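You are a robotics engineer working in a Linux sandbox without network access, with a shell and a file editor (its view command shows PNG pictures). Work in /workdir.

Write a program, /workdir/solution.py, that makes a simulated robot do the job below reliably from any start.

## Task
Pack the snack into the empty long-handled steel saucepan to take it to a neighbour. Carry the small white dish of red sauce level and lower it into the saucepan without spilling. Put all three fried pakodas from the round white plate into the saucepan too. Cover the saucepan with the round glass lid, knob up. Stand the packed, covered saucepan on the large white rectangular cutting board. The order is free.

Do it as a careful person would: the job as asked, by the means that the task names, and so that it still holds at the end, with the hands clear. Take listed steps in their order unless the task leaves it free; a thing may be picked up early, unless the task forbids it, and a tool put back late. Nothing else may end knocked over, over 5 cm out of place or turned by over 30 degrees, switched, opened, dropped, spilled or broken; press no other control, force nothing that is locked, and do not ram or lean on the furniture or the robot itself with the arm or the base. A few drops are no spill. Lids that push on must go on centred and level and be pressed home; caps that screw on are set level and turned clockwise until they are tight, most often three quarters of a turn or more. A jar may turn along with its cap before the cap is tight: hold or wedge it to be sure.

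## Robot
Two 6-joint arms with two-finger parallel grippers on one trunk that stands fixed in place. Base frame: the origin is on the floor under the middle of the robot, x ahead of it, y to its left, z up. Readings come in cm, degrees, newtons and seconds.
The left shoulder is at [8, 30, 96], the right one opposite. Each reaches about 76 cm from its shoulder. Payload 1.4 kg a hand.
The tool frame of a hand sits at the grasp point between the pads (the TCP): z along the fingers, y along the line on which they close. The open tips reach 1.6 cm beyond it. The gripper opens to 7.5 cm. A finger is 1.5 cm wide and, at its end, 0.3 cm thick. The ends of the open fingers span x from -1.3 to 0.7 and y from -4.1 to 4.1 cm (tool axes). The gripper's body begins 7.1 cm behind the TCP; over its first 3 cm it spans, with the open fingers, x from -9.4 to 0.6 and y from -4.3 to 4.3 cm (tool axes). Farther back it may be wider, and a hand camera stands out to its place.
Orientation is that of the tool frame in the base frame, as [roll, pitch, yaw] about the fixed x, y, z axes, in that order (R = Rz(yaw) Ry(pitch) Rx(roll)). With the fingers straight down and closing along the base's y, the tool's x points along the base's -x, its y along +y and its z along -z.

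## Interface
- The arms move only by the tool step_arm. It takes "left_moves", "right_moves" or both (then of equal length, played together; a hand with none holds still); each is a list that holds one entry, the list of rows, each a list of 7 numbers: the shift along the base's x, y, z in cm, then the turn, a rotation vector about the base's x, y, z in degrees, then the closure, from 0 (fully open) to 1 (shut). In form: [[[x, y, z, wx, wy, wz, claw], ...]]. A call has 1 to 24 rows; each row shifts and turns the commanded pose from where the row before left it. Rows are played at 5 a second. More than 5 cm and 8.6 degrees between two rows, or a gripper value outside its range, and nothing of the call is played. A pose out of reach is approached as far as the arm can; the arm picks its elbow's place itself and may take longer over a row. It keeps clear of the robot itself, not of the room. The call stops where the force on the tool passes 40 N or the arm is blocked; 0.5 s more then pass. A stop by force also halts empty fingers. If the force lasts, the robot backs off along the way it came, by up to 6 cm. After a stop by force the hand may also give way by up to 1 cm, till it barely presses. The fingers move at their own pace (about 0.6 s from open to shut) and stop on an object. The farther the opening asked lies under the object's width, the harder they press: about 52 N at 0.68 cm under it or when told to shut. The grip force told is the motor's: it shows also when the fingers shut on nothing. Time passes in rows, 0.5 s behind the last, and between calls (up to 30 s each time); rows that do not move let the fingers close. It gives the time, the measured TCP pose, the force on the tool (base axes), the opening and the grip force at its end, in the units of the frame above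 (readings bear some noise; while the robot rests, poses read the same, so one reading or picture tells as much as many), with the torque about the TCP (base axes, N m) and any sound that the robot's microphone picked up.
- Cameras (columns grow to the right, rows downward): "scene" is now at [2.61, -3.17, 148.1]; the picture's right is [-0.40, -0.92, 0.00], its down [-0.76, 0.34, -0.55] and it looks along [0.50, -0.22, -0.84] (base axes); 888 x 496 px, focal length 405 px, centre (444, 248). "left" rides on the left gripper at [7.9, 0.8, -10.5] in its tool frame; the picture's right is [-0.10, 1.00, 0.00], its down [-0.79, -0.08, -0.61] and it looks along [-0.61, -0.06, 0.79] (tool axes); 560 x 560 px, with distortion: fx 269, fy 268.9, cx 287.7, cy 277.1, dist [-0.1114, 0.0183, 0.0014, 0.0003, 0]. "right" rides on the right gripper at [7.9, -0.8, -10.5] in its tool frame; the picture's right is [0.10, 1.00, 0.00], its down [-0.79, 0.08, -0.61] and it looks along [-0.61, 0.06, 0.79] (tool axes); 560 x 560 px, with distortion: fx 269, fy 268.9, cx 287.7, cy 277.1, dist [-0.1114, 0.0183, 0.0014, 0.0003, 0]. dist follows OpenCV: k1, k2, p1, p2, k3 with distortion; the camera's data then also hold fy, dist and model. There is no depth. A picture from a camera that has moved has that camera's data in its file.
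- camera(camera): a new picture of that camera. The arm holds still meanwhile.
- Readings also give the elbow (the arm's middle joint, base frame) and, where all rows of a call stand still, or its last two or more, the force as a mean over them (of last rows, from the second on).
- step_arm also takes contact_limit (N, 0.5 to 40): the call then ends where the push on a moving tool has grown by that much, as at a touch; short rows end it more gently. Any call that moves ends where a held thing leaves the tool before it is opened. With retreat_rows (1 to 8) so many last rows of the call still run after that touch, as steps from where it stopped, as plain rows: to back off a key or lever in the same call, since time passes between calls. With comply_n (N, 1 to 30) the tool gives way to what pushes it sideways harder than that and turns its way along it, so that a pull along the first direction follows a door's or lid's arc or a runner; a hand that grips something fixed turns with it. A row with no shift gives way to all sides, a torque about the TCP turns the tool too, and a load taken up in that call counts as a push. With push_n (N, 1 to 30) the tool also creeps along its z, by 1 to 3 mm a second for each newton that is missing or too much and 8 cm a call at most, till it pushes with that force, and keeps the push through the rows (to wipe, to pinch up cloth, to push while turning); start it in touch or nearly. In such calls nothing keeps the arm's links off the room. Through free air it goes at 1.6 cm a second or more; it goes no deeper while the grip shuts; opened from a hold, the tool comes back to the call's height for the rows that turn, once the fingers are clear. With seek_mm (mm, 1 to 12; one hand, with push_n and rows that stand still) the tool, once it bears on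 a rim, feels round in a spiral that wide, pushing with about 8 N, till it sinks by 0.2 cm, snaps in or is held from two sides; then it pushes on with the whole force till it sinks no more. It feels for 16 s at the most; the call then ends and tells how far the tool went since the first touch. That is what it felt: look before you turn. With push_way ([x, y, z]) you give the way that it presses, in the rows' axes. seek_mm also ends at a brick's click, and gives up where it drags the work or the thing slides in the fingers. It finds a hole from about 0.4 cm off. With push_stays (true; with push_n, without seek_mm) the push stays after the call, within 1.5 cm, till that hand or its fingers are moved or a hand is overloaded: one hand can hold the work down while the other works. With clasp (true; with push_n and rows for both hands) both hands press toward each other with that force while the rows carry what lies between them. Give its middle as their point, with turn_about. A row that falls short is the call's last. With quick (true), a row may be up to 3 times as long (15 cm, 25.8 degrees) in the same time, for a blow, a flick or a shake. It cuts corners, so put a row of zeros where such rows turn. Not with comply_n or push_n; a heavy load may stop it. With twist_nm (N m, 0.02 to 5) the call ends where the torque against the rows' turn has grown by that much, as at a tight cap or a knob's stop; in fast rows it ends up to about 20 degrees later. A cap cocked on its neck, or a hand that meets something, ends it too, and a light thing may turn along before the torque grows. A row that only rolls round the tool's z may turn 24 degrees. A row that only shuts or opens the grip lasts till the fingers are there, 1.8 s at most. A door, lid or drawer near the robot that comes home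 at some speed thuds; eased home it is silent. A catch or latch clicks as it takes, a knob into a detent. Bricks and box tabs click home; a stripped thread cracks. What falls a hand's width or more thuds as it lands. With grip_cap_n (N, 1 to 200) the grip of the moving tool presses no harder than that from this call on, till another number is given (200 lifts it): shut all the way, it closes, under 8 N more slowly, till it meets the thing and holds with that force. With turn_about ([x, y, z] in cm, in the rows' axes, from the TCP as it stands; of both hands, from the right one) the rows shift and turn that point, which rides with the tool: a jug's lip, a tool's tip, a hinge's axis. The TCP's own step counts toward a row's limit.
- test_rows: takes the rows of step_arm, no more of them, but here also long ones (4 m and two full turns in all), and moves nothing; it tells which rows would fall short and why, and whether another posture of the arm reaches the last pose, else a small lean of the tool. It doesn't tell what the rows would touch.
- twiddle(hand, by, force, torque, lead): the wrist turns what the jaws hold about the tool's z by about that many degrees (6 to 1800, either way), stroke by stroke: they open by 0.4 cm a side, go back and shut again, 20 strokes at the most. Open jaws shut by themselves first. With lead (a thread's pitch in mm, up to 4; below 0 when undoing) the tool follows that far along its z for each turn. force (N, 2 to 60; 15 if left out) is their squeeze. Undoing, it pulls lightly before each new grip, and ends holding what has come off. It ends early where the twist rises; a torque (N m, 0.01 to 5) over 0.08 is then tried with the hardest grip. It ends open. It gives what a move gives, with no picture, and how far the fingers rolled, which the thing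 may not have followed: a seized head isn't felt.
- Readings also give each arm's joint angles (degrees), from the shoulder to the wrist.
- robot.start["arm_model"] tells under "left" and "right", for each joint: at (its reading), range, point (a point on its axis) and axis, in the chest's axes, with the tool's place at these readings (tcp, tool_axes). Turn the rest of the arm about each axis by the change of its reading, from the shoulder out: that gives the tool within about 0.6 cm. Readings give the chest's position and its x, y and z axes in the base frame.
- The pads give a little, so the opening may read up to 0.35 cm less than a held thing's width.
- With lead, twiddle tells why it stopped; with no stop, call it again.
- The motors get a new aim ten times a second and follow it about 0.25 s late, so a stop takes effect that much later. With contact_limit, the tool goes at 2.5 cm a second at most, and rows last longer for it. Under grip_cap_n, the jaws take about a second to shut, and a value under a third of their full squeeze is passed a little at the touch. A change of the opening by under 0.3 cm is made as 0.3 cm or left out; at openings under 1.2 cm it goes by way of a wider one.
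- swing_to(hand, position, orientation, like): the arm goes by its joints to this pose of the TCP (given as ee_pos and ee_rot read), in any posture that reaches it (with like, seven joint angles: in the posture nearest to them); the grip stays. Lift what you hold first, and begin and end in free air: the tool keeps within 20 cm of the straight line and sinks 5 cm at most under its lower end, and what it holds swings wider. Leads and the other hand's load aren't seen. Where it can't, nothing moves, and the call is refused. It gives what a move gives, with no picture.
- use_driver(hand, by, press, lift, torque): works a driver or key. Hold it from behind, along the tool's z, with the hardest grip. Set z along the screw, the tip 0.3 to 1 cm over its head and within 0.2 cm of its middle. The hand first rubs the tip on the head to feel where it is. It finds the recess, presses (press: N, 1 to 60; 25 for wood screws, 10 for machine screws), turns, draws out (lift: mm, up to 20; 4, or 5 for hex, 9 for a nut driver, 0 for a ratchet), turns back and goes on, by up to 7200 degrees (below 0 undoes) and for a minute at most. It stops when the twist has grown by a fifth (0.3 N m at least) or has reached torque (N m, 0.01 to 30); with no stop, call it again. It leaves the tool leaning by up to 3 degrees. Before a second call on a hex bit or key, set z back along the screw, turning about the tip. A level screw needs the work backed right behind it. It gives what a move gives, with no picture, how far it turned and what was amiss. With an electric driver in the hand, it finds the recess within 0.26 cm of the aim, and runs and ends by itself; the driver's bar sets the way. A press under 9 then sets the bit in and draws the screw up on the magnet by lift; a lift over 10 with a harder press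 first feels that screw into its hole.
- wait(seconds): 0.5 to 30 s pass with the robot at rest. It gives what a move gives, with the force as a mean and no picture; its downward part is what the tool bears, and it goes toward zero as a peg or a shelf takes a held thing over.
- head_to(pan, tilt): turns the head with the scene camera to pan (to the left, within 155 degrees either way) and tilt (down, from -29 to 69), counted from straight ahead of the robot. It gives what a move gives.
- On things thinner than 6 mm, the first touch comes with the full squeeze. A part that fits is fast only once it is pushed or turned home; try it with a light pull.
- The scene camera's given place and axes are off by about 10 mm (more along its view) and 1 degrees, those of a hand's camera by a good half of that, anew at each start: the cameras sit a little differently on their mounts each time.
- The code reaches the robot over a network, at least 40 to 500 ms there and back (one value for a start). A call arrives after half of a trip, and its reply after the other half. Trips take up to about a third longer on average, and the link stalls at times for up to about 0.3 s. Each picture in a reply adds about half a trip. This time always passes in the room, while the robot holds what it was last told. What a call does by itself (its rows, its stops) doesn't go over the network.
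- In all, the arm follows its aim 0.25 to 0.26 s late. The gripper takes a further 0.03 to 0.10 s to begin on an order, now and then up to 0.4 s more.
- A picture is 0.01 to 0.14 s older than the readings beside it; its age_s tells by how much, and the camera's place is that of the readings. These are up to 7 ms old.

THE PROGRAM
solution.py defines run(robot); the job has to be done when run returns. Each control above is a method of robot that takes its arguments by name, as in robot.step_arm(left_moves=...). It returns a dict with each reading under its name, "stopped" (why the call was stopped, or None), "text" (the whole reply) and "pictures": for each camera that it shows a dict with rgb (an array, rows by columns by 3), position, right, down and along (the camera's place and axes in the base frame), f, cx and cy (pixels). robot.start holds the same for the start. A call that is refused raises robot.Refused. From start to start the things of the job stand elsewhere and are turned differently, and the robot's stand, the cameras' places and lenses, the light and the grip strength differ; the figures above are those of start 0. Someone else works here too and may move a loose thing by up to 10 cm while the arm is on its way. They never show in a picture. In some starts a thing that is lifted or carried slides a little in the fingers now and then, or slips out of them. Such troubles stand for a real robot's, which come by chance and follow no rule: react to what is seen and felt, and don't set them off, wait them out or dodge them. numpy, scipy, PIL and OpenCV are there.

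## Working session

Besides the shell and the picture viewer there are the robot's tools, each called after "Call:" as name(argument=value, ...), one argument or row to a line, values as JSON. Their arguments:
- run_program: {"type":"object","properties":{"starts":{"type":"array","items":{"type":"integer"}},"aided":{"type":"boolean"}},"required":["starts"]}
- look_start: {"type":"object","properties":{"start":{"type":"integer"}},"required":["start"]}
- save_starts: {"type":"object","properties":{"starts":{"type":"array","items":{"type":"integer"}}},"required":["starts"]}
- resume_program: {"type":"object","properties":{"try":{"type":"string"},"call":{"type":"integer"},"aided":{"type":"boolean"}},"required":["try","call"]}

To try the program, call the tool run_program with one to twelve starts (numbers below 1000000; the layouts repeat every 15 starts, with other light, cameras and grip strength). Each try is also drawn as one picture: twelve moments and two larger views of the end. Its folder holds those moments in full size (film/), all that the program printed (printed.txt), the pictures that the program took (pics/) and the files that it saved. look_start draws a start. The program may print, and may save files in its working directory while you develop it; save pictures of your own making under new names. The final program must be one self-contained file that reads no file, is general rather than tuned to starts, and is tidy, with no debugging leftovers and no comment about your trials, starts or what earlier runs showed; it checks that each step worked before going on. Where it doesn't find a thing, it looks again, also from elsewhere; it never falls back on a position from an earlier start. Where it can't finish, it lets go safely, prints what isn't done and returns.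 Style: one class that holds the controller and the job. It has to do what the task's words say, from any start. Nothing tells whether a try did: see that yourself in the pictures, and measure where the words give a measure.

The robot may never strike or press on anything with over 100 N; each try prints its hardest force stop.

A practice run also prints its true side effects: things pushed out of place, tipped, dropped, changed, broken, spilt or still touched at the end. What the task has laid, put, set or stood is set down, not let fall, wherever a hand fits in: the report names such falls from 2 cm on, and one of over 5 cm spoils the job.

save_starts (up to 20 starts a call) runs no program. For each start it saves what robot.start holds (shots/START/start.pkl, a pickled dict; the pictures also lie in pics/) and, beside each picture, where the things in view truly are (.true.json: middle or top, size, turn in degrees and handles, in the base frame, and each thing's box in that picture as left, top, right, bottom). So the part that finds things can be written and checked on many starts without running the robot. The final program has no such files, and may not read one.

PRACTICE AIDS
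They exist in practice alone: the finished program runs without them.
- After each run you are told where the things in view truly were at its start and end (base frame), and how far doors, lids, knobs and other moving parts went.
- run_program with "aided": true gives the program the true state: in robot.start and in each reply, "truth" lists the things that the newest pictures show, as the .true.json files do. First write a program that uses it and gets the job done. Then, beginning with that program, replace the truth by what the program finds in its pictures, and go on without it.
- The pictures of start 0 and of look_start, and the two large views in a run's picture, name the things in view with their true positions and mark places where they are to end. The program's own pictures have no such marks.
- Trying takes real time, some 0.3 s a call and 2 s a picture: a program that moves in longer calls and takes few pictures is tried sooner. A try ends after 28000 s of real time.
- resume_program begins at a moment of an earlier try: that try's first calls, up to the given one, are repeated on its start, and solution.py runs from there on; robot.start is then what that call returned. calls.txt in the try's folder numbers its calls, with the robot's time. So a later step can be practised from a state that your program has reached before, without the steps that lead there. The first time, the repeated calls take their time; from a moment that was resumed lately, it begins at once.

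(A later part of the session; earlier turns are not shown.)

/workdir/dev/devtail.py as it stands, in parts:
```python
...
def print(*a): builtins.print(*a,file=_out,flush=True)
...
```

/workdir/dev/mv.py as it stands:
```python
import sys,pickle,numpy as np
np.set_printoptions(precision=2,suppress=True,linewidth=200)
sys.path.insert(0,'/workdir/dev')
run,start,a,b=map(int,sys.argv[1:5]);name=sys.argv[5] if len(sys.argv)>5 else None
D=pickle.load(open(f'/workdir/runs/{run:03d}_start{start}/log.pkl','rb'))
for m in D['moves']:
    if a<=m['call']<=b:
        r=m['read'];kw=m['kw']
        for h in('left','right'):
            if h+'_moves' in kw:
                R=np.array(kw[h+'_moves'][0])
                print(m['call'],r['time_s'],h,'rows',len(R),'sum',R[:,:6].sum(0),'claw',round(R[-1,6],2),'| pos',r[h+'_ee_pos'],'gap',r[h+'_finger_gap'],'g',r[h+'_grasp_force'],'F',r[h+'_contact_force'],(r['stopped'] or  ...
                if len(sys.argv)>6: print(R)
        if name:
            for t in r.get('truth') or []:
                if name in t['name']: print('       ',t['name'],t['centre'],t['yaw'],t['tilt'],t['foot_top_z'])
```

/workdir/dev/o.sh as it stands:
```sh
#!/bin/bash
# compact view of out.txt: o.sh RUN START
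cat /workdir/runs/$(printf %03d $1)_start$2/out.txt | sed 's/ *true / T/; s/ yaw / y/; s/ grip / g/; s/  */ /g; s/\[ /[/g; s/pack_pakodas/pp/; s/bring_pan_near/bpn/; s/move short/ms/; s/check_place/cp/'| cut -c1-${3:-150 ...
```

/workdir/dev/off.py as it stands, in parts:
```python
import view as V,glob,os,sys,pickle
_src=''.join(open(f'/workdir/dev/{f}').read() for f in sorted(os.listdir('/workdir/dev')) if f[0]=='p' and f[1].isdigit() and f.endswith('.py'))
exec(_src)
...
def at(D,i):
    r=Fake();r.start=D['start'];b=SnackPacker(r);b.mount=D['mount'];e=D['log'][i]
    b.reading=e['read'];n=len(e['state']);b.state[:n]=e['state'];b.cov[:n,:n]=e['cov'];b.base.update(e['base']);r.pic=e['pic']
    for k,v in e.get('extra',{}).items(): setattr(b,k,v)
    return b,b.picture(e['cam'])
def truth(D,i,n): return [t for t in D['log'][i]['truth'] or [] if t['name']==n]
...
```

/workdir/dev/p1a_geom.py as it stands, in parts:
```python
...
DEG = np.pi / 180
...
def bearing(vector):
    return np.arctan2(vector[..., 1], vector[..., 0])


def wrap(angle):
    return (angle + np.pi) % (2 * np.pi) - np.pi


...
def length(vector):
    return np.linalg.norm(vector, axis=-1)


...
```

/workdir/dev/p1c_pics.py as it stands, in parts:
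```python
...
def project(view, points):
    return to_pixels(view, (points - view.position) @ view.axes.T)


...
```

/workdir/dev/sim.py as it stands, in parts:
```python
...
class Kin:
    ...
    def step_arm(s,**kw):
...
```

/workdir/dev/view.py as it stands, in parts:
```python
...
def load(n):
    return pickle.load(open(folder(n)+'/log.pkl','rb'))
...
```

```bash
cd /workdir; for s in 28 2; do dev/o.sh 14 $s 170 | grep -n -A16 "== take dish" | head -60; echo ------; done
```

```text
132:== take dish left
133- pic 34 [127 273.7s] left attempt/pack_dish/take/look_at
134- seen dish T[68.6 12.2 88.5] y-48.0 tilt 0 [87.0, 90.0] err [-0.21 0.53]
135-[131 280.8s] ms 0.25 rot 0.3 left [67.26 16.87 93.07] gap 2.16 g0.0 F [6.5, -0.5, 0.4]
136- pic 35 [132 280.8s] left attempt/pack_dish/take/cp
137- seen dish T[68.6 12.2 88.5] y-48.0 tilt 0 [87.0, 90.0] err [-0.26 0.22]
138-[136 287.4s] ms 0.41 rot 0.6 left [67.39 16.52 91.23] gap 2.16 g0.0 F [-4.6, 1.9, 0.4]
139-[137 289.1s] gap (0, 60) left [67.44 16.45 91.38] gap 0.18 g49.2 F [-6.81, 1.77, 0.22]
140- pic 36 [138 289.1s] left attempt/pack_dish/take/lift
141-[141 295.0s] ms 0.72 rot 0.7 left [67.38 16.56 92.81] gap 0.16 g50.1 F [3.1, -0.6, -2.3]
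142- dish T[68.5 12.3 89.6] y-47.0 tilt 6 [87.5, 91.6] 
143- pic 37 [142 295.0s] left attempt/pack_dish/take/lift
144-== set_down dish ('plate',)
145- STOP 143 stopped in row 10 (left hand): the held thing left the tool; the commanded pose is now the measured one
146-Setback: the dish slipped out of the fingers
147- pic 38 [146 304.9s] scene attempt/recover/survey
148- seen board T[72. -20.1 87.5] y-90.0 tilt 0 [87.0, 88.1] (old) err [0.08 0.64]
--
155:== take dish left
156- pic 39 [148 312.3s] left attempt/pack_dish/take/look_at
157- seen dish T[62.7 19. 88.8] y-22.0 tilt 7 [86.7, 90.9] err [0.2 0.01]
158-[151 320.0s] ms 0.20 rot 0.5 left [59.59 17.15 93.51] gap 2.21 g0.1 F [8.9, -1.9, 2.0]
159- pic 40 [152 320.0s] left attempt/pack_dish/take/cp
160- seen dish T[62.7 19. 88.8] y-22.0 tilt 7 [86.7, 90.9] err [0.97 -0.23]
161-[156 327.6s] ms 0.24 rot 0.3 left [60.11 16.47 90.62] gap 2.21 g0.4 F [-0.8, -0.2, 4.2]
162-[157 329.2s] gap (0, 60) left [60.09 16.48 90.51] gap 0.0 g37.9 F [0.69, -0.31, 2.9]
163-[158 330.9s] gap (2.2,) left [60.14 16.6 90.5 ] gap 2.21 g0.2 F [-0.99, 0.06, 2.39]
164-Setback: the fingers missed the dish
165- pic 41 [161 338.0s] scene attempt/recover/survey
166- seen board T[72. -20.1 87.5] y-90.0 tilt 0 [87.0, 88.1] (old) err [0.09 0.61]
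167- seen plate T[51.4 26.4 88. ] y-90.0 tilt 0 [87.0, 89.0] (old) err [-0.35 0.25]
168- seen pan T[45.33 -0.2 91.9 ] y-152.0 tilt 0 [87.0, 96.7] err [-0.43 0.37]
169- seen dish T[64. 19.7 88.5] y-28.0 tilt 0 [87.0, 90.0] err [-0.22 0.39]
170- seen lid T[45.6 -38.3 89.9] y161.0 tilt 0 [87.0, 92.8] err [0.13 0.48]
171- pakodas 0
--
173:== take dish left
174- pic 42 [163 345.4s] left attempt/pack_dish/take/look_at
175- NOT SEEN dish T[64. 19.7 88.5] y-28.0 tilt 0 [87.0, 90.0] err [-0.22 0.39]
176- pic 43 [165 349.9s] left attempt/pack_dish/take/look_at
177- NOT SEEN dish T[64. 19.7 88.5] y-28.0 tilt 0 [87.0, 90.0] err [-0.22 0.39]
178- pic 44 [167 353.9s] left attempt/pack_dish/take/look_at
179- NOT SEEN dish T[64. 19.7 88.5] y-28.0 tilt 0 [87.0, 90.0] err [-0.22 0.39]
180-Setback: the dish isn't where it was
181- pic 45 [169 359.5s] scene attempt/recover/survey
182- seen board T[72. -20.1 87.5] y-90.0 tilt 0 [87.0, 88.1] (old) err [0.09 0.61]
183- seen plate T[51.4 26.4 88. ] y-90.0 tilt 0 [87.0, 89.0] err [-0.35 0.25]
184- seen pan T[45.33 -0.2 91.9 ] y-152.0 tilt 0 [87.0, 96.7] err [-0.44 0.37]
185- seen dish T[64. 19.7 88.5] y-28.0 tilt 0 [87.0, 90.0] err [-0.22 0.39]
186- seen lid T[45.6 -38.3 89.9] y161.0 tilt 0 [87.0, 92.8] err [0.13 0.47]
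187- pakodas 0
188- pakodas 1 [47.3 -5.04 88.17] err [-0. 0.46]
189:== take dish left
190- pic 46 [171 367.1s] left attempt/pack_dish/take/look_at
191- NOT SEEN dish T[64. 19.7 88.5] y-28.0 tilt 0 [87.0, 90.0] err [-0.22 0.39]
192- pic 47 [173 371.4s] left attempt/pack_dish/take/look_at
193- NOT SEEN dish T[64. 19.7 88.5] y-28.0 tilt 0 [87.0, 90.0] err [-0.22 0.39]
194- pic 48 [175 375.5s] left attempt/pack_dish/take/look_at
195- NOT SEEN dish T[64. 19.7 88.5] y-28.0 tilt 0 [87.0, 90.0] err [-0.22 0.39]
196-Setback: the dish isn't where it was
------
112:== take dish left
113- pic 29 [108 237.5s] left attempt/pack_dish/take/look_at
114- seen dish T[67. 9. 88.5] y-90.0 tilt 0 [87.0, 90.0] err [0.16 -0.09]
115-[110 242.1s] ms 0.23 rot 0.2 left [67.35 13.01 93.48] gap 2.19 g0.0 F [-0.7, -0.5, 1.6]
116- pic 30 [111 242.1s] left attempt/pack_dish/take/cp
117- seen dish T[67. 9. 88.5] y-90.0 tilt 0 [87.0, 90.0] err [0.23 -0.18]
118-[113 246.0s] ms 0.24 rot 0.2 left [67.28 13.01 90.71] gap 2.19 g0.1 F [-3.7, 0.7, -2.5]
119-[114 247.7s] gap (0, 60) left [67.4 12.93 90.91] gap 0.38 g56.6 F [-1.81, 0.09, 0.0]
120- pic 31 [115 247.7s] left attempt/pack_dish/take/lift
121-[117 251.9s] ms 0.23 rot 0.5 left [67.24 13.21 92.84] gap 0.35 g56.9 F [-0.4, -0.7, -1.6]
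122- dish T[66.8 9.4 90.3] y-93.0 tilt 3 [88.5, 92.1] 
123- pic 32 [118 251.9s] left attempt/pack_dish/take/lift
124-== set_down dish ('plate',)
125-[120 259.4s] ms 0.06 rot 0.6 left [56.66 30.42 93.28] gap 0.35 g57.2 F [5.1, -0.8, -0.9]
126- dish T[56.2 26.6 91. ] y-93.0 tilt 3 [89.3, 92.8] 
127- pic 33 [121 259.4s] left attempt/pack_dish/set_down/cp
128- seen plate T[56.5 26.3 88. ] y-90.0 tilt 0 [87.0, 89.0] err [0.2 -0.17]
--
133:== take dish left
134- pic 34 [128 272.6s] left attempt/pack_dish/take/look_at
135- seen dish T[56. 26.9 89.1] y-93.0 tilt 0 [87.6, 90.6] err [0.13 -0.19]
136-[130 277.8s] ms 0.32 rot 0.5 left [55.22 22.51 93.73] gap 2.16 g0.1 F [5.6, -0.8, 1.2]
137- pic 35 [131 277.8s] left attempt/pack_dish/take/cp
138- seen dish T[56. 26.9 89.1] y-93.0 tilt 0 [87.6, 90.6] err [0.16 -0.17]
139-[133 282.2s] ms 0.19 rot 0.4 left [55.3 22.55 91.44] gap 2.16 g0.1 F [3.6, -1.0, 1.3]
140-[134 284.0s] gap (0, 60) left [55.39 22.63 91.55] gap 0.38 g56.9 F [4.87, -1.44, 1.72]
141- pic 36 [135 284.0s] left attempt/pack_dish/take/lift
142-[136 286.5s] ms 0.54 rot 0.8 left [54.93 22.49 93.34] gap 0.35 g57.4 F [-4.2, 0.7, -3.1]
143- dish T[55.5 26.5 90.7] y-92.0 tilt 4 [88.8, 92.6] 
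144- pic 37 [137 286.5s] left attempt/pack_dish/take/lift
145-== set_down dish ('pan',)
146-[140 297.2s] ms 0.31 rot 0.5 left [45.68 0.76 101.74] gap 0.38 g57.0 F [0.2, 0.2, -0.5]
147- dish T[48.7 3.3 99. ] y-131.0 tilt 4 [97.2, 100.9] 
148- pic 38 [141 297.2s] left attempt/pack_dish/set_down/cp
149- seen pan T[50.08 2.95 91.9 ] y-101.0 tilt 0 [87.0, 96.7] err [0.05 0.09]
------
```

```bash
cd /workdir; cat dev/sheet.py; ls runs | tr '\n' ' '; grep -l "take dish" runs/*/out.txt | tr '\n' ' '; grep -c "dish slipped" runs/*/out.txt | grep -v ":0"
```

```text
"""sheet.py cols crop(x0,y0,x1,y1 or -) scale RUN:START:idx ...  -> pics/v.png (uses pics/ of the run)"""
import sys,glob,cv2,numpy as np
cols=int(sys.argv[1]);crop=None if sys.argv[2]=='-' else eval(sys.argv[2]);sc=float(sys.argv[3]);ims=[]
for a in sys.argv[4:]:
    r,s,idx=a.split(':');fs=sorted(glob.glob(f'/workdir/runs/{int(r):03d}_start{s}/pics/*.png'));fs=[f for f in fs if not f.split('/')[-1].startswith('000')]
    for i in idx.split(','):
        im=cv2.imread(fs[int(i)])
        if crop and im.shape[0]==im.shape[1]: im=im[crop[1]:crop[3],crop[0]:crop[2]]
        im=cv2.resize(im,None,fx=sc,fy=sc,interpolation=cv2.INTER_AREA if sc<1 else cv2.INTER_CUBIC)
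        cv2.putText(im,f'{s}:{i}',(3,14),0,0.5,(0,255,0),1);ims.append(im)
h=max(i.shape[0] for i in ims);w=max(i.shape[1] for i in ims)
out=np.zeros((h*-(-len(ims)//cols),w*cols,3),np.uint8)
for k,i in enumerate(ims): out[k//cols*h:k//cols*h+i.shape[0],k%cols*w:k%cols*w+i.shape[1]]=i
cv2.imwrite('/workdir/pics/v.png',out)
002_start0 003_start9 004_start0 004_start14 004_start2 004_start5 004_start7 004_start8 005_start0 005_start2 005_start7 005_start8 006_start5 007_start0 008_start0 009_start0 010_start0 011_start0 011_start4 011_start9 012_start0 012_start1 012_start13 012_start14 012_start2 012_start5 012_start8 012_start9 013_start0 013_start1 013_start12 013_start13 013_start14 013_start2 013_start3 013_start4 013_start5 013_start7 013_start8 013_start9 014_start0 014_start16 014_start18 014_start19 014_start2 014_start21 014_start22 014_start24 014_start25 014_start26 014_start28 014_start29 runs/011_start4/out.txt runs/011_start9/out.txt runs/012_start0/out.txt runs/012_start13/out.txt runs/012_start14/out.txt runs/012_start5/out.txt runs/012_start8/out.txt runs/014_start0/out.txt runs/014_start16/out.txt runs/014_start18/out.txt runs/014_start19/out.txt runs/014_start2/out.txt runs/014_start21/out.txt runs/014_start22/out.txt runs/014_start24/out.txt runs/014_start25/out.txt runs/014_start26/out.txt runs/014_start28/out.txt runs/014_start29/out.txt runs/014_start28/out.txt:1
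runs/014_start29/out.txt:1
```

```bash
cd /workdir; python dev/sheet.py 3 - 0.8 14:28:35,36,37 14:29:40,41,42 && echo ok; python dev/mv.py 14 28 133 143 dip; for s in 13 14 8; do dev/o.sh 12 $s 170 | grep -A11 "== take dish" | grep -v pic | head -12; echo -----; done
```

```text
ok
133 283.4 left rows 5 sum [ 0.03 -0.37 -2.15 -0.08 -0.38  0.22] claw 0.71 | pos [67.92, 16.2, 91.8] gap 2.16 g 0.1 F [8.4, -1.1, 1.0] 
        dip dish [68.6, 12.2, 88.5] -48.0 0 [87.0, 90.0]
134 284.8 left rows 2 sum [-0.07  0.02 -0.62 -0.02  0.68 -0.04] claw 0.71 | pos [67.8, 16.2, 91.64] gap 2.16 g 0.1 F [5.5, -1.1, 0.7] 
        dip dish [68.6, 12.2, 88.5] -48.0 0 [87.0, 90.0]
135 286.1 left rows 2 sum [ 0.05  0.02 -0.46  0.16  0.32  0.03] claw 0.71 | pos [67.87, 16.2, 91.63] gap 2.16 g 0.1 F [-5.8, 2.1, -1.5] 
        dip dish [68.6, 12.2, 88.5] -48.0 0 [87.0, 90.0]
136 287.4 left rows 2 sum [-0.02  0.02 -0.45  0.17  0.53  0.  ] claw 0.71 | pos [67.87, 16.2, 91.6] gap 2.16 g 0.0 F [-4.6, 1.9, 0.4] 
        dip dish [68.6, 12.2, 88.5] -48.0 0 [87.0, 90.0]
137 289.1 left rows 3 sum [0. 0. 0. 0. 0. 0.] claw 1.0 | pos [67.92, 16.13, 91.75] gap 0.18 g 49.2 F [-5.4, 1.6, 0.4] 
        dip dish [68.7, 12.1, 88.6] -48.0 2 [86.9, 90.2]
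139 291.6 left rows 5 sum [-0.06  0.09  2.14  0.35  0.69  0.11] claw 1.0 | pos [67.39, 16.34, 92.7] gap 0.16 g 49.8 F [-9.3, 2.7, -2.8] 
        dip dish [68.0, 12.4, 89.2] -47.0 7 [87.1, 91.2]
140 293.3 left rows 4 sum [ 0.47 -0.12  1.19 -0.58 -2.09 -0.16] claw 1.0 | pos [67.82, 16.25, 93.03] gap 0.16 g 50.2 F [-2.9, 0.7, -1.8] 
        dip dish [68.5, 12.4, 89.5] -47.0 6 [87.4, 91.5]
141 295.0 left rows 4 sum [ 0.04 -0.03  0.86 -0.38 -0.89 -0.29] claw 1.0 | pos [67.88, 16.23, 93.17] gap 0.16 g 50.1 F [3.1, -0.6, -2.3] 
        dip dish [68.5, 12.3, 89.6] -47.0 6 [87.5, 91.6]
143 298.9 left rows 24 sum [-17.36  14.36   0.99   0.13  -1.03  -0.04] claw 1.0 | pos [60.75, 18.03, 99.2] gap 0.0 g 38.6 F [-1.0, -0.3, -0.7] stopped in row 10 (left hand): the held thing left the tool;
        dip dish [62.7, 19.0, 88.8] -22.0 7 [86.7, 90.9]
== take dish left
 seen dish T[68.6 12.2 88.5] y-48.0 tilt 0 [87.0, 90.0] err [-0.33 0.35]
 seen board T[72. -20.1 87.5] y-90.0 tilt 0 [87.0, 88.1] err [0.04 0.39]
[157 310.2s] ms 0.32 rot 0.7 left [65.64 9.65 93.55] gap 2.16 g0.1 F [-0.8, -0.6, 0.1]
 seen dish T[68.6 12.2 88.5] y-48.0 tilt 0 [87.0, 90.0] err [-0.35 0.31]
[162 316.4s] ms 0.13 rot 0.2 left [65.29 9.5 91.02] gap 2.16 g0.0 F [8.2, -1.8, 0.2]
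[163 317.9s] gap (0, 60) left [65.29 9.5 91.03] gap 0.4 g49.6 F [0.3, 0.04, -0.15]
[164 319.8s] ms 0.39 rot 0.4 left [64.97 9.58 93.51] gap 0.38 g49.9 F [-6.9, 2.3, -2.4]
 dish T[68.2 12.4 90.9] y-46.0 tilt 2 [89.2, 92.6] 
--
== take dish left
 seen dish T[50.3 26. 89.1] y-46.0 tilt 0 [87.6, 90.6] err [-0.3 0.34]
-----
== take dish left
 seen dish T[70.8 15.4 88.5] y86.0 tilt 0 [87.0, 90.0] err [-0.68 0.72]
[141 280.3s] ms 0.42 rot 0.5 left [67.77 19.53 93.75] gap 2.16 g0.1 F [7.0, -2.2, 2.1]
 seen dish T[70.8 15.4 88.5] y86.0 tilt 0 [87.0, 90.0] err [-0.68 0.55]
[145 286.1s] ms 0.17 rot 0.6 left [67.5 19.41 90.82] gap 2.16 g0.0 F [-0.6, -0.2, -1.5]
[146 287.8s] gap (0, 60) left [67.61 19.37 91.13] gap 0.34 g54.9 F [8.57, -2.44, 0.09]
[147 289.6s] ms 0.52 rot 1.1 left [67.11 19.47 93.12] gap 0.34 g55.2 F [-4.2, 1.5, -2.9]
 dish T[70.1 15.7 90.3] y85.0 tilt 3 [88.5, 92.1] 
== set_down dish ('plate',)
--
== take dish left
 seen dish T[50.9 26.5 89.1] y85.0 tilt 0 [87.6, 90.6] err [-0.86 0.14]
-----
== take dish left
 seen dish T[68.4 10.1 88.5] y-82.0 tilt 0 [87.0, 90.0] err [-0.1 0.57]
[141 294.9s] ms 0.19 rot 0.5 left [65.76 7.42 93.11] gap 2.21 g0.0 F [-8.7, 3.5, -1.5]
 seen dish T[68.4 10.1 88.5] y-82.0 tilt 0 [87.0, 90.0] err [-0.27 0.28]
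[146 301.6s] ms 0.16 rot 0.2 left [65.68 6.91 90.83] gap 2.21 g0.0 F [3.4, -1.3, -1.2]
[147 303.2s] gap (0, 60) left [65.85 6.9 91.2 ] gap 0.26 g56.1 F [8.32, -3.27, 0.3]
[148 305.0s] ms 0.63 rot 0.8 left [65.15 7.03 93.49] gap 0.26 g56.0 F [-8.2, 3.7, -1.7]
 dish T[67.7 10. 90.7] y-82.0 tilt 5 [88.8, 92.7] 
== set_down dish ('plate',)
--
== take dish left
 seen dish T[50.7 21.3 89.1] y-81.0 tilt 0 [87.6, 90.6] err [-0.14 0.47]
-----
```

View /workdir/pics/v.png

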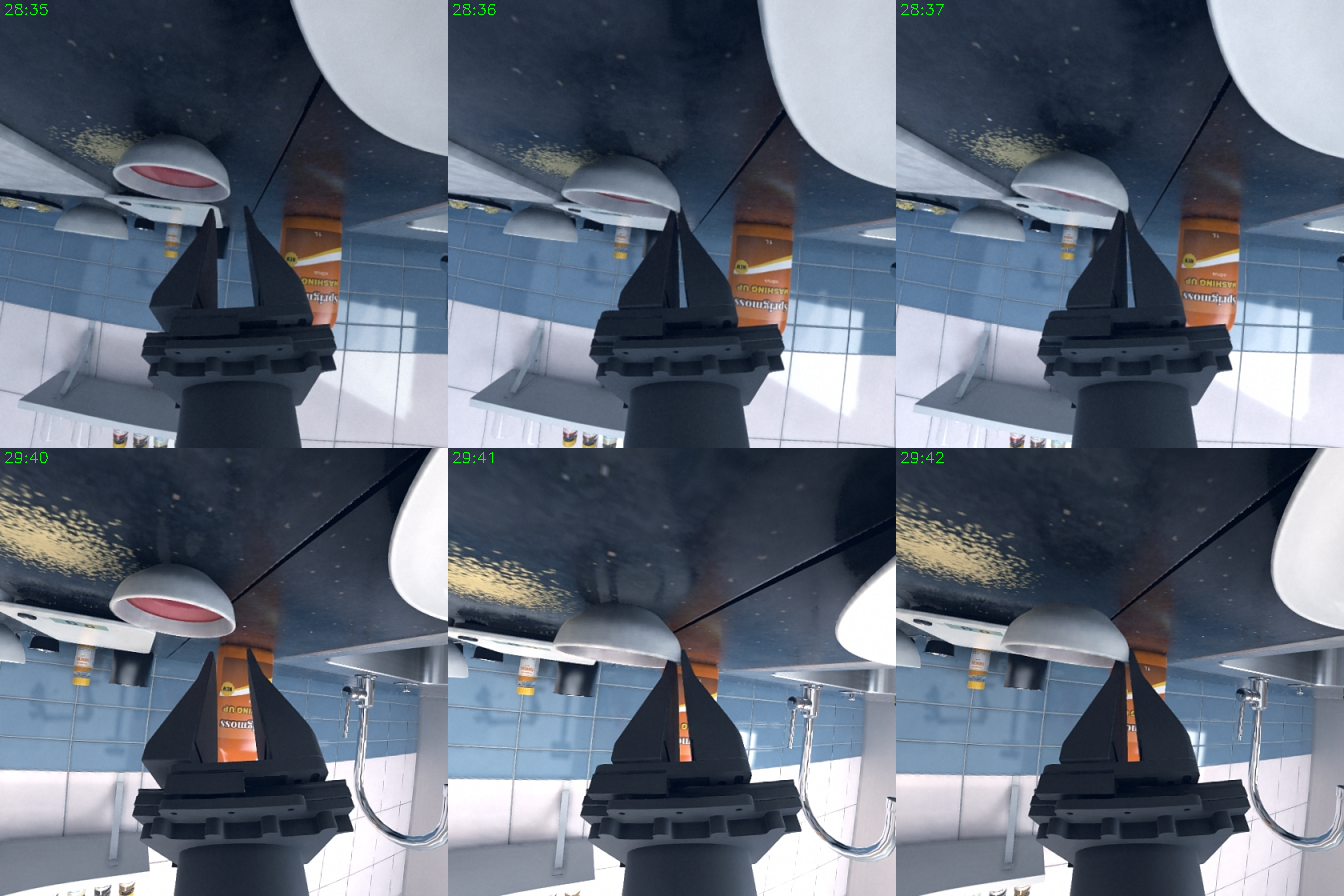

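```bash
cd /workdir; cat > solution.py <<'E'
import numpy as np
def run(robot):
    rows=[[-0.41,0.08,0.29,0,0,0,1]]+[[-1.02,0.2,0.73,0,0,0,1]]*6+[[-0.41,0.08,0.29,0,0,0,1],[-0.38,0.31,-0.14,0,0,0,1]]+[[-0.94,0.78,-0.36,0,0,0,1]]*11
    for k,row in enumerate(rows):
        r=robot.step_arm(left_moves=[[row]])
        print(k+1,r['time_s'],r['left_ee_pos'],r['left_finger_gap'],r['left_grasp_force'],r['stopped'],[(t['centre'],t['yaw'],t['tilt'],t['foot_top_z']) for t in r['truth'] if 'dip' in t['name']])
        if r['stopped']: break
E
sed -n 148,153p runs/014_start29/calls.txt | cut -c1-150
```

```text
148 276.2 s step_arm
149 276.3 s camera
150 278.1 s step_arm
151 278.2 s camera
152 281.4 s step_arm
153 283.0 s step_arm
```

Call:
resume_program(
  try="014_start29",
  call=151,
  aided=true,
)

```text
start 29: the program ran to its end; ended at 285 s after 7 calls; force stops 0; side effects: pakoda was dropped, not set down; dip dish was let fall 4 cm into its place; pakoda was let fall 19 cm into its place; picture: runs/015_start29/film.png
truly, at the start (base frame, cm): dip dish middle [70.8, 15.4, 88.5], turned 86.0 degrees; saucepan middle [37.5, -2.9, 91.9], turned 150.0 degrees; pakoda middle [49.0, 30.3, 88.9], turned -90.0 degrees; pakoda middle [49.0, 22.3, 88.8], turned -90.0 degrees; pakoda middle [55.5, 26.3, 88.9], turned -90.0 degrees; saucepan lid middle [44.7, -33.7, 89.9], turned 84.0 degrees; board top [72.0, -20.1, 88.1], turned -90.0 degrees; side plate middle [51.5, 26.3, 88.0], turned -90.0 degrees; top drawer middle [60.2, -12.0, 75.2], slid to 0.0 (shut 0.0, open 47.5); plastic board middle [72.0, -20.1, 87.5], turned -90.0 degrees; second drawer middle [60.2, -12.0, 61.4], slid to 0.0 (shut 0.0, open 47.5)
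truly, at the end (base frame, cm): dip dish middle [62.4, 20.2, 89.4], turned 90.0 degrees; saucepan middle [36.8, -4.4, 91.9], turned -160.0 degrees; pakoda middle [46.8, -5.7, 88.4], turned -173.0 degrees; pakoda middle [41.3, -4.9, 88.7], turned -128.0 degrees; saucepan lid middle [44.7, -33.7, 89.9], turned 84.0 degrees; board top [72.0, -20.1, 88.1], turned -90.0 degrees; side plate middle [51.4, 26.4, 88.0], turned -90.0 degrees; bottle of washing-up liquid middle [89.0, 30.0, 99.4], turned -90.0 degrees; kitchen scale tare button middle [83.4, 0.6, 88.9], slid to -0.0 (shut 0.0, open 0.2); lid middle [89.0, 30.0, 110.9], turned -90.0 degrees; kitchen scale middle [92.0, 6.1, 87.9], turned -90.0 degrees; top drawer middle [60.2, -12.0, 75.2], slid to 0.0 (shut 0.0, open 47.5); plastic board middle [72.0, -20.1, 87.5], turned -90.0 degrees
truly, parts that move: top drawer slides from 0 (shut) to 475 (open) mm: 0 at the start, 0 to 0 on the way, 0 at the end; second drawer slides from 0 (shut) to 475 (open) mm: 0 at the start, 0 to 0 on the way, 0 at the end; kitchen scale tare button slides from 0 (shut) to 2 (open) mm: -0 at the start, -0 to -0 on the way, -0 at the end
1 279.1 [67.43, 18.53, 93.5] 0.35 54.8 None [([69.8, 15.8, 90.1], 84.0, 2, [88.4, 91.8])]
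2 279.9 [66.36, 18.72, 94.46] 0.35 55.3 None [([68.7, 16.0, 91.0], 84.0, 3, [89.3, 92.8])]
3 280.8 [65.34, 18.93, 95.15] 0.35 54.9 None [([67.7, 16.2, 91.7], 84.0, 3, [90.0, 93.5])]
4 281.6 [64.44, 19.15, 96.06] 0.35 54.4 None [([66.8, 16.4, 92.6], 84.0, 3, [90.9, 94.4])]
5 282.4 [63.4, 19.37, 96.66] 0.35 55.2 None [([65.7, 16.6, 93.3], 84.0, 3, [91.5, 95.1])]
6 283.2 [62.47, 19.45, 97.49] 0.35 55.3 None [([64.8, 16.7, 94.1], 84.0, 3, [92.3, 95.9])]
7 284.7 [61.71, 19.57, 99.24] 0.0 42.0 stopped in row 1 (left hand): the held thing left the tool; the commanded pose is now the measured one [([62.4, 20.2, 89.4], 90.0, 26, [85.4, 93.3])]
```

```bash
cd /workdir; python dev/sheet.py 3 - 0.75 14:28:39,40,42,43,44,46 && echo ok; dev/o.sh 14 29 170 | sed -n 176,235p | grep -v "seen board\|seen lid\|seen pan\|seen plate\|pakodas"
```

```text
ok
== take dish left
 pic 44 [157 293.1s] left attempt/pack_dish/take/look_at
 NOT SEEN dish T[63.3 19.8 88.8] y90.0 tilt 7 [86.6, 91.0] err [-0.19 0.32]
 pic 45 [159 297.0s] left attempt/pack_dish/take/look_at
 NOT SEEN dish T[63.3 19.8 88.8] y90.0 tilt 7 [86.6, 91.0] err [-0.19 0.32]
 pic 46 [161 300.4s] left attempt/pack_dish/take/look_at
 NOT SEEN dish T[63.3 19.8 88.8] y90.0 tilt 7 [86.6, 91.0] err [-0.19 0.32]
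Setback: the dish isn't where it was
 pic 47 [163 305.4s] scene attempt/recover/survey
 seen dish T[63.3 19.8 88.8] y90.0 tilt 7 [86.6, 91.0] err [-0.04 0.3 ]
== take dish left
 pic 48 [165 311.9s] left attempt/pack_dish/take/look_at
 NOT SEEN dish T[63.3 19.8 88.8] y90.0 tilt 7 [86.6, 91.0] err [-0.04 0.3 ]
 pic 49 [167 315.6s] left attempt/pack_dish/take/look_at
 NOT SEEN dish T[63.3 19.8 88.8] y90.0 tilt 7 [86.6, 91.0] err [-0.04 0.3 ]
 pic 50 [169 319.1s] left attempt/pack_dish/take/look_at
 NOT SEEN dish T[63.3 19.8 88.8] y90.0 tilt 7 [86.6, 91.0] err [-0.04 0.3 ]
Setback: the dish isn't where it was
 pic 51 [171 324.1s] scene attempt/recover/survey
 seen dish T[63.3 19.8 88.8] y90.0 tilt 7 [86.6, 91.0] err [0.01 0.29]
== take dish left
 pic 52 [173 330.7s] left attempt/pack_dish/take/look_at
 NOT SEEN dish T[63.3 19.8 88.8] y90.0 tilt 7 [86.6, 91.0] err [0.01 0.29]
 pic 53 [175 334.6s] left attempt/pack_dish/take/look_at
 NOT SEEN dish T[63.3 19.8 88.8] y90.0 tilt 7 [86.6, 91.0] err [0.01 0.29]
 pic 54 [177 337.9s] left attempt/pack_dish/take/look_at
 NOT SEEN dish T[63.3 19.8 88.8] y90.0 tilt 7 [86.6, 91.0] err [0.01 0.29]
Setback: the dish isn't where it was
 pic 55 [179 343.0s] scene attempt/recover/survey
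 seen dish T[63.3 19.8 88.8] y90.0 tilt 7 [86.6, 91.0] err [0.03 0.28]
== take dish left
 pic 56 [181 349.5s] left attempt/pack_dish/take/look_at
 NOT SEEN dish T[63.3 19.8 88.8] y90.0 tilt 7 [86.6, 91.0] err [0.03 0.28]
 pic 57 [183 353.3s] left attempt/pack_dish/take/look_at
 NOT SEEN dish T[63.3 19.8 88.8] y90.0 tilt 7 [86.6, 91.0] err [0.03 0.28]
 pic 58 [185 356.6s] left attempt/pack_dish/take/look_at
 NOT SEEN dish T[63.3 19.8 88.8] y90.0 tilt 7 [86.6, 91.0] err [0.03 0.28]
Setback: the dish isn't where it was
 pic 59 [187 361.7s] scene attempt/recover/survey
```

View /workdir/pics/v.png

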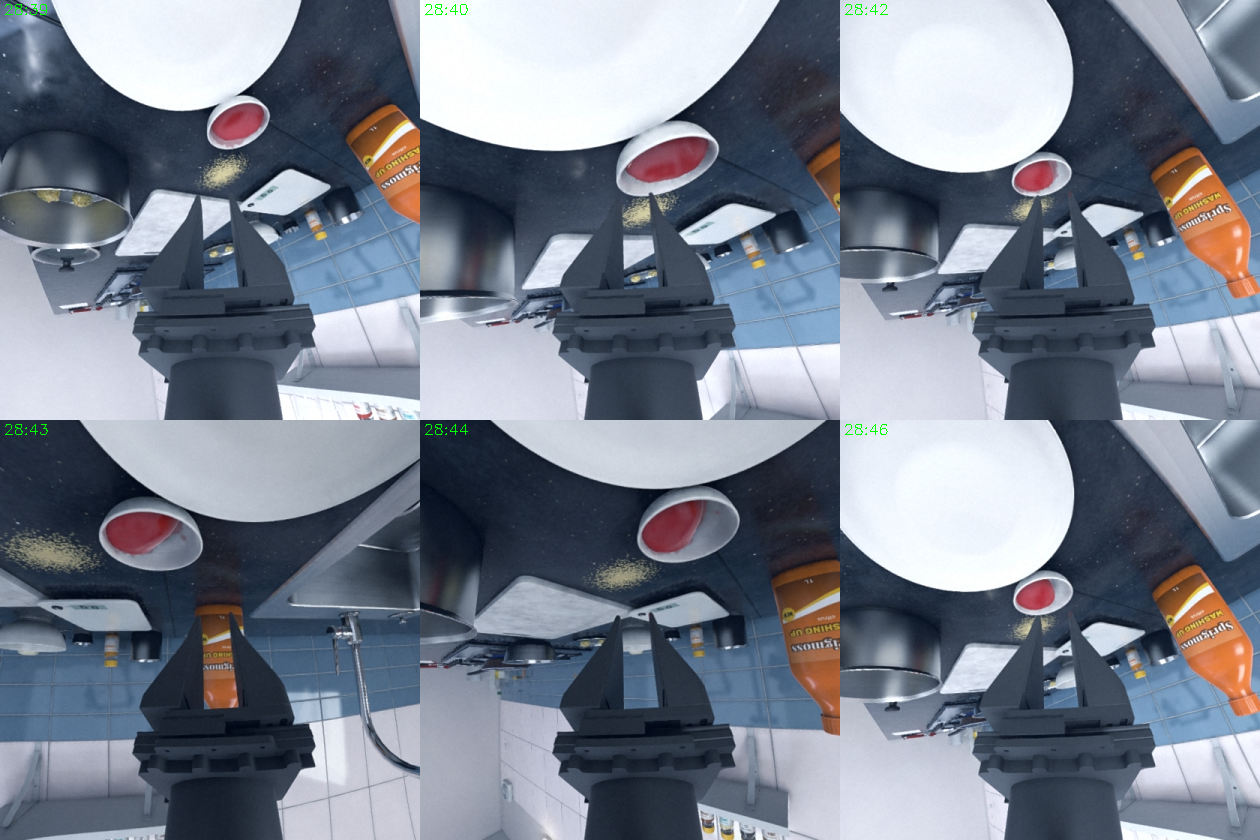

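```bash
cd /workdir/dev; cat > t_dish.py <<'E'
from off import *
items=[]
for d in sorted(glob.glob('/workdir/runs/014_start*'))+sorted(glob.glob('/workdir/runs/012_start*')):
    if not d.split('/')[-1].startswith('014'): continue
    D=pickle.load(open(d+'/log.pkl','rb'));s=int(d.split('start')[1]);n=0
    for i,e in enumerate(D['log']):
        if 'pack_dish' in e['tag'] and e['cam']=='left' and 'lift' not in e['tag'] and 'set_down' not in e['tag'] and truth(D,i,'dip dish'):
            n+=1
            if n>6: break
            b,v=at(D,i);t=truth(D,i,'dip dish')[0]
            items.append(dict(s=s,i=i,tag=e['tag'],b=b,v=v,t=t))
for it in items: it['b'].robot=None
def strip(v): return v
import dill
E
python - <<'E'
import sys;sys.path.insert(0,'/workdir/dev')
from off import *
ims=[]
for d in sorted(glob.glob('/workdir/runs/014_start*')):
    D=pickle.load(open(d+'/log.pkl','rb'));s=int(d.split('start')[1]);n=0
    for i,e in enumerate(D['log']):
        if 'pack_dish' in e['tag'] and e['cam']=='left' and 'lift' not in e['tag'] and 'set_down' not in e['tag'] and truth(D,i,'dip dish'):
            n+=1
            if n>5: break
            b,v=at(D,i);t=truth(D,i,'dip dish')[0]
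            c=np.array(t['centre'])+[0,0,1.45];p=project(v,c);r=int(269*6/length(c-v.position))
            im=cv2.getRectSubPix(v.rgb,(2*r,2*r),tuple(map(float,p)));im=cv2.resize(im,(170,170),interpolation=cv2.INTER_CUBIC)[::-1,::-1].copy()
            cv2.putText(im,f'{s}:{i} z{c[2]:.1f}',(2,10),0,0.35,(0,255,0),1);ims.append(im)
cols=8;out=np.zeros((170*-(-len(ims)//cols),170*cols,3),np.uint8)
for k,i in enumerate(ims): out[k//cols*170:k//cols*170+170,k%cols*170:k%cols*170+170]=i
cv2.imwrite('/workdir/pics/v.png',out[...,::-1]);print(len(ims))
E
```

```text
56
```

View /workdir/pics/v.png

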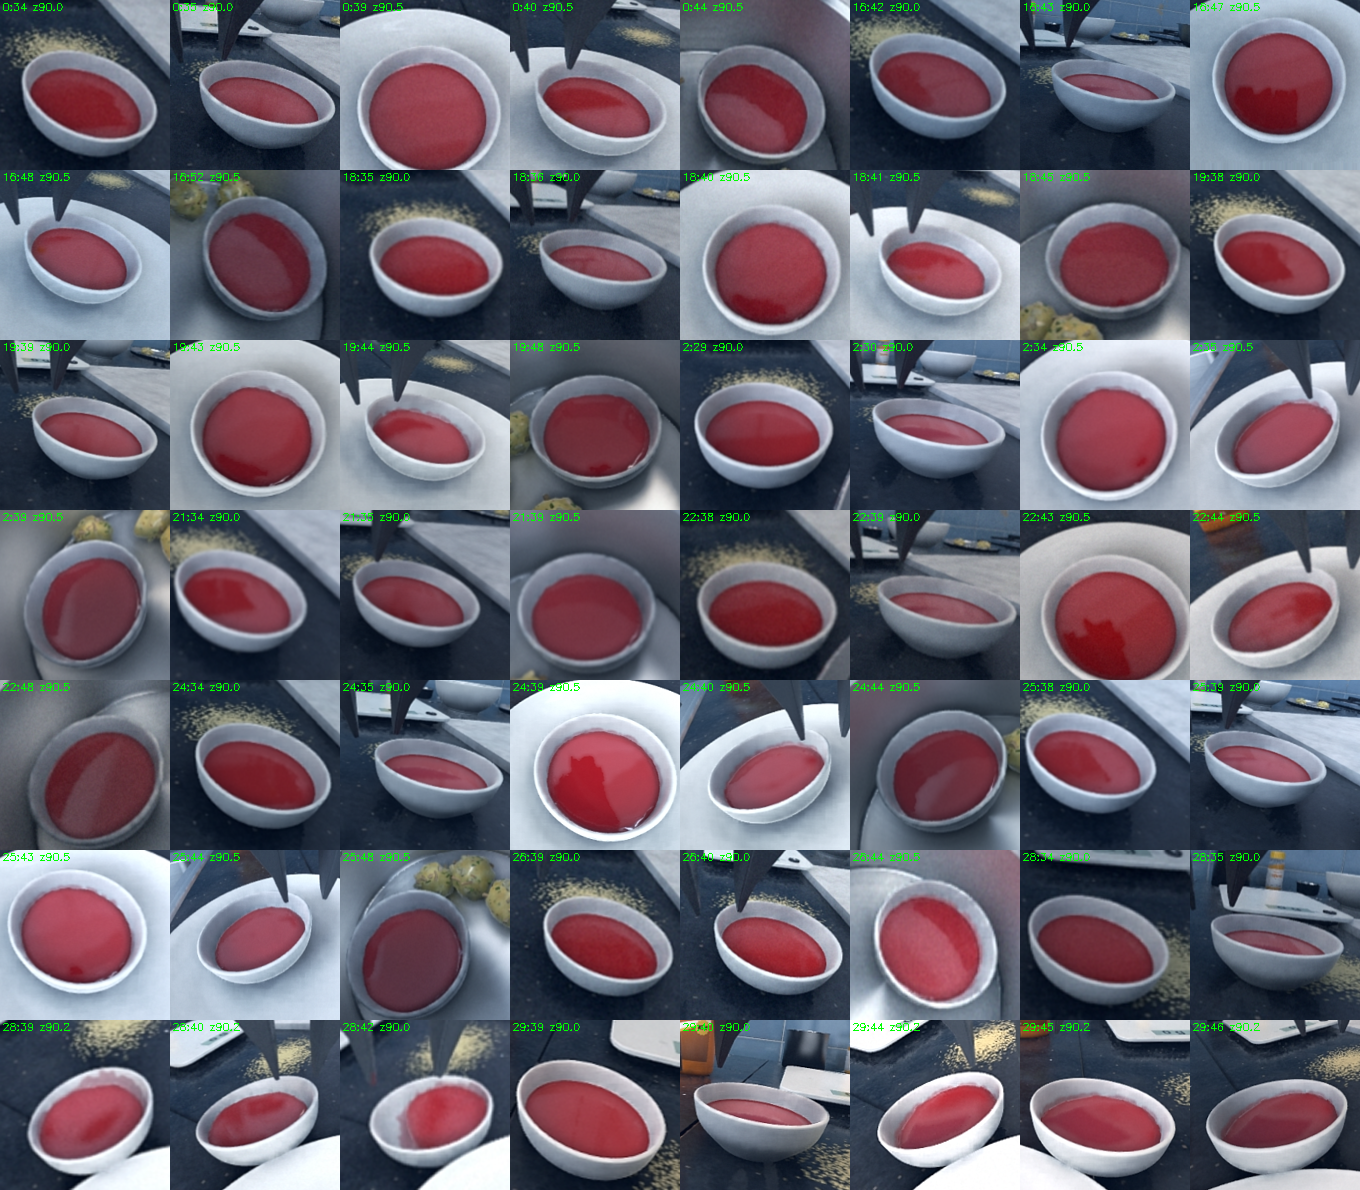

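```bash
cd /workdir/dev; cat > t_pk.py <<'E'
from off import *
import re
rows=[]
for d in sorted(glob.glob('/workdir/runs/01[4-9]_start*')+glob.glob('/workdir/runs/0[2-9]?_start*')):
    if not os.path.exists(d+'/log.pkl') or int(d.split('/')[-1][:3])<int(sys.argv[1]): continue
    D=pickle.load(open(d+'/log.pkl','rb'));s=int(d.split('start')[1]);M=D['moves']
    for k,m in enumerate(M):
        if m['kw'].get('grip_cap_n',99)<8 and M[k+1]['kw'].get('grip_cap_n',99)>=8:
            j=k
            while M[j]['kw'].get('grip_cap_n',99)<8: j-=1
            r0,r=M[j]['read'],m['read'];p=np.array(r['left_ee_pos']);R=Rotation.from_euler('xyz',r['left_ee_rot'],degrees=True).as_matrix()
            def pk(r,near): 
                T=[t for t in r.get('truth') or [] if t['name']=='pakoda']
                return min(T,key=lambda t:length(np.array(t['centre'])-near)) if T else None
            t0=pk(r0,p)
            if t0 is None: continue
            t1=pk(r,np.array(t0['centre']))
            ang=wrap(2*(bearing(R[:,1])-t0['yaw']*DEG))/2/DEG
            out=[];
            for n in M[k+1:k+12]:
                q=n['read']
                if 'left_moves' not in n['kw'] or n['kw']['left_moves'][0][-1][6]<0.99: break
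                t=pk(q,np.array(q['left_ee_pos']));out.append((q['left_finger_gap'],bool(q['stopped']),t and t['tilt'],q['left_grasp_force']))
            lost=any(o[1] for o in out)
            print(f"{s:3d} c{m['call']:3d} ang {ang:4.0f} size {t0.get('size')} gap {r['left_finger_gap']:.2f} F {r['left_grasp_force']:.1f} moved {(np.array(t1['centre'])-t0['centre'])@R} dyaw {t1['yaw']-t0['yaw']:.0f} t{t1['tilt']} tool tilt {np.arccos(-R[2,2])/DEG:.0f}",'LOST' if lost else '    ',' '.join(f"{o[0]:.2f}{'!' if o[1] else ''}/{o[2]}" for o in out[:2]+out[2:][-1:]))
E
python t_pk.py 14
```

```text
  0 c 64 ang  -45 size [3.7, 3.2, 2.5] gap 3.29 F 6.5 moved [0. 0. 0.] dyaw 0 t0 tool tilt 7      3.29/0 3.29/27 3.29/27
  0 c 86 ang   34 size [3.8, 3.3, 2.3] gap 3.36 F 3.2 moved [0. 0. 0.] dyaw -3 t2 tool tilt 6      3.34/8 3.34/31 3.34/32
  0 c107 ang  -79 size [3.6, 3.1, 2.5] gap 2.83 F 4.8 moved [-0.09 -0.03 -0.1 ] dyaw 4 t10 tool tilt 7      2.83/11 2.83/18 2.83/18
 16 c 65 ang  -32 size [3.7, 3.2, 2.5] gap 3.36 F 2.5 moved [ 0.09  0.17 -0.12] dyaw 11 t5 tool tilt 8 LOST 0.00!/94 0.00/108 0.00/0
 16 c 80 ang  -16 size [3.7, 3.2, 2.5] gap 3.64 F 3.5 moved [0. 0. 0.] dyaw 0 t109 tool tilt 22      3.64/108 3.64/113 3.64/114
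 16 c106 ang   19 size [3.8, 3.3, 2.3] gap 3.34 F 2.6 moved [ 0.11 -0.15 -0.23] dyaw -13 t9 tool tilt 13 LOST 0.00!/13 0.00/13 0.00/136
 16 c122 ang   73 size [3.8, 3.3, 2.3] gap 2.75 F 2.0 moved [ 0.08 -0.04 -0.35] dyaw -15 t41 tool tilt 25      2.75/39 2.75/41 2.75/18
 16 c146 ang   56 size [3.6, 3.1, 2.5] gap 3.08 F 5.7 moved [-0.03  0.14  0.02] dyaw 0 t0 tool tilt 8      3.08/1 3.08/1 3.08/17
 18 c 64 ang  -28 size [3.7, 3.2, 2.5] gap 3.30 F 5.4 moved [0. 0. 0.] dyaw 19 t0 tool tilt 10      3.30/0 3.30/22 3.30/22
 18 c 85 ang   22 size [3.8, 3.3, 2.3] gap 3.28 F 4.8 moved [ 0.11 -0.06 -0.12] dyaw -12 t4 tool tilt 8      3.28/7 3.28/7 3.25/31
 18 c111 ang  -12 size [3.6, 3.1, 2.5] gap 3.42 F 4.5 moved [ 0.04  0.2  -0.02] dyaw 1 t0 tool tilt 21      3.42/1 3.42/19 3.42/51
 19 c 66 ang  -44 size [3.7, 3.2, 2.5] gap 3.30 F 5.2 moved [-0.01  0.28 -0.  ] dyaw -1 t0 tool tilt 10      3.30/2 3.30/1 3.30/15
 19 c 89 ang   24 size [3.8, 3.3, 2.3] gap 3.15 F 5.3 moved [ 0.17  0.31 -0.51] dyaw -10 t21 tool tilt 3 LOST 1.46!/13 0.00/14 0.00/0
 19 c104 ang   40 size [3.8, 3.3, 2.3] gap 3.35 F 3.3 moved [-0.26 -0.44  0.25] dyaw 1 t17 tool tilt 27      3.33/23 3.33/23 3.09/1
 19 c131 ang   62 size [3.6, 3.1, 2.5] gap 3.14 F 5.4 moved [-0.05 -0.09 -0.  ] dyaw -1 t0 tool tilt 3      3.14/0 3.14/25 3.12/25
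  2 c 44 ang  -40 size [3.7, 3.2, 2.5] gap 3.32 F 4.2 moved [ 0.12  0.15 -0.04] dyaw 2 t0 tool tilt 16      3.32/3 3.32/2 3.32/27
  2 c 66 ang   21 size [3.8, 3.3, 2.3] gap 3.38 F 6.4 moved [-0.03  0.   -0.1 ] dyaw -1 t3 tool tilt 16      3.19/22 3.19/47 2.13/107
  2 c 88 ang   -4 size [3.6, 3.1, 2.5] gap 3.51 F 2.6 moved [-0.07  0.31  0.04] dyaw 1 t0 tool tilt 28      3.51/3 3.51/2 3.48/40
 21 c 67 ang  -43 size [3.7, 3.2, 2.5] gap 3.28 F 6.0 moved [-0.01  0.14 -0.  ] dyaw -1 t0 tool tilt 11      3.28/2 3.28/1 3.28/22
 21 c 92 ang   27 size [3.8, 3.3, 2.3] gap 3.35 F 3.6 moved [ 0.04 -0.1  -0.09] dyaw -10 t3 tool tilt 4      3.35/4 3.35/24 2.77/37
 21 c115 ang   65 size [3.6, 3.1, 2.5] gap 3.09 F 6.3 moved [ 0.05 -0.13 -0.01] dyaw -2 t1 tool tilt 3      3.08/5 3.08/4 3.08/12
 22 c 65 ang  -41 size [3.7, 3.2, 2.5] gap 3.35 F 3.5 moved [ 0.07 -0.07 -0.02] dyaw -1 t0 tool tilt 12      3.35/0 3.35/26 3.35/27
 22 c 87 ang   49 size [3.8, 3.3, 2.3] gap 3.38 F 2.6 moved [-0.07 -0.07  0.01] dyaw 0 t0 tool tilt 6 LOST 2.44!/0 0.00/0 0.00/0
 22 c101 ang    5 size [3.8, 3.3, 2.3] gap 3.48 F 7.3 moved [ 0.09  0.1  -0.02] dyaw -2 t0 tool tilt 12      3.48/0 3.48/22 3.48/21
 22 c121 ang  -83 size [3.6, 3.1, 2.5] gap 2.70 F 7.1 moved [ 0.09  0.1  -0.11] dyaw -1 t10 tool tilt 6      2.70/11 2.70/18 2.70/19
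 24 c 65 ang  -37 size [3.7, 3.2, 2.5] gap 3.37 F 3.2 moved [ 0.12  0.16 -0.01] dyaw 4 t0 tool tilt 4      3.37/1 3.37/28 3.37/27
 24 c 85 ang   23 size [3.8, 3.3, 2.3] gap 3.26 F 4.7 moved [ 0.15  0.08 -0.23] dyaw -14 t9 tool tilt 9      3.26/9 3.26/30 3.26/30
 24 c108 ang  -10 size [3.6, 3.1, 2.5] gap 3.40 F 5.5 moved [ 0.05  0.3  -0.02] dyaw 1 t0 tool tilt 21      3.40/0 3.40/25 3.37/26
 25 c 67 ang  -41 size [3.7, 3.2, 2.5] gap 3.32 F 4.4 moved [ 0.05  0.22 -0.02] dyaw 1 t0 tool tilt 9      3.32/3 3.32/1 3.32/21
 25 c 93 ang   58 size [3.8, 3.3, 2.3] gap 0.00 F 46.0 moved [ 2.28  0.23 -0.35] dyaw -42 t17 tool tilt 1      
 25 c110 ang   86 size [3.8, 3.3, 2.3] gap 2.72 F 2.5 moved [-0.29 -0.28 -0.29] dyaw 1 t42 tool tilt 19      2.72/40 2.72/41 2.72/43
 25 c135 ang   -6 size [3.6, 3.1, 2.5] gap 3.44 F 4.7 moved [-0.27  0.13  0.1 ] dyaw 1 t0 tool tilt 20      3.44/3 3.44/2 3.40/26
 26 c 67 ang   30 size [3.8, 3.3, 2.3] gap 3.33 F 2.4 moved [ 0.05  0.05 -0.21] dyaw -12 t8 tool tilt 11      3.33/8 3.33/39 3.33/39
 26 c 90 ang  -30 size [3.7, 3.2, 2.5] gap 3.39 F 2.0 moved [-0.07  0.27  0.01] dyaw 7 t1 tool tilt 9 LOST 3.39/1 3.39/0 0.00/0
 26 c109 ang  -47 size [3.7, 3.2, 2.5] gap 3.36 F 2.7 moved [-0.06  0.13  0.01] dyaw 0 t1 tool tilt 9 LOST 2.70!/24 2.70/24 2.70/7
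 26 c123 ang    5 size [3.6, 3.1, 2.5] gap 3.42 F 4.6 moved [-0.03  0.4   0.01] dyaw 1 t0 tool tilt 16      3.42/0 3.42/20 3.42/14
 28 c 66 ang  -38 size [3.7, 3.2, 2.5] gap 3.38 F 3.4 moved [0. 0. 0.] dyaw 2 t0 tool tilt 12      3.38/1 3.38/21 3.38/21
 28 c 88 ang   72 size [3.8, 3.3, 2.3] gap 2.76 F 2.4 moved [ 0.35  0.06 -0.4 ] dyaw -16 t29 tool tilt 6      2.76/28 2.76/29 2.74/45
 28 c113 ang   -2 size [3.6, 3.1, 2.5] gap 3.45 F 3.9 moved [-0.09  0.4   0.02] dyaw 1 t0 tool tilt 18      3.45/1 3.45/27 3.45/29
 29 c 63 ang  -39 size [3.7, 3.2, 2.5] gap 3.31 F 6.5 moved [0. 0. 0.] dyaw 0 t0 tool tilt 7 LOST 1.54!/0 0.00/0 0.00/0
 29 c 78 ang  -54 size [3.7, 3.2, 2.5] gap 2.76 F 3.0 moved [ 0.53 -0.09 -0.44] dyaw 38 t31 tool tilt 6      2.76/31 2.76/12 2.76/12
 29 c102 ang   70 size [3.8, 3.3, 2.3] gap 3.08 F 6.4 moved [ 0.03 -0.22  0.02] dyaw -3 t0 tool tilt 7 LOST 2.69!/27 2.69/27 2.69/54
 29 c120 ang   86 size [3.6, 3.1, 2.5] gap 2.78 F 5.9 moved [ 0.18 -0.14 -0.2 ] dyaw -10 t13 tool tilt 8      2.78/12 2.78/20 2.78/26
```

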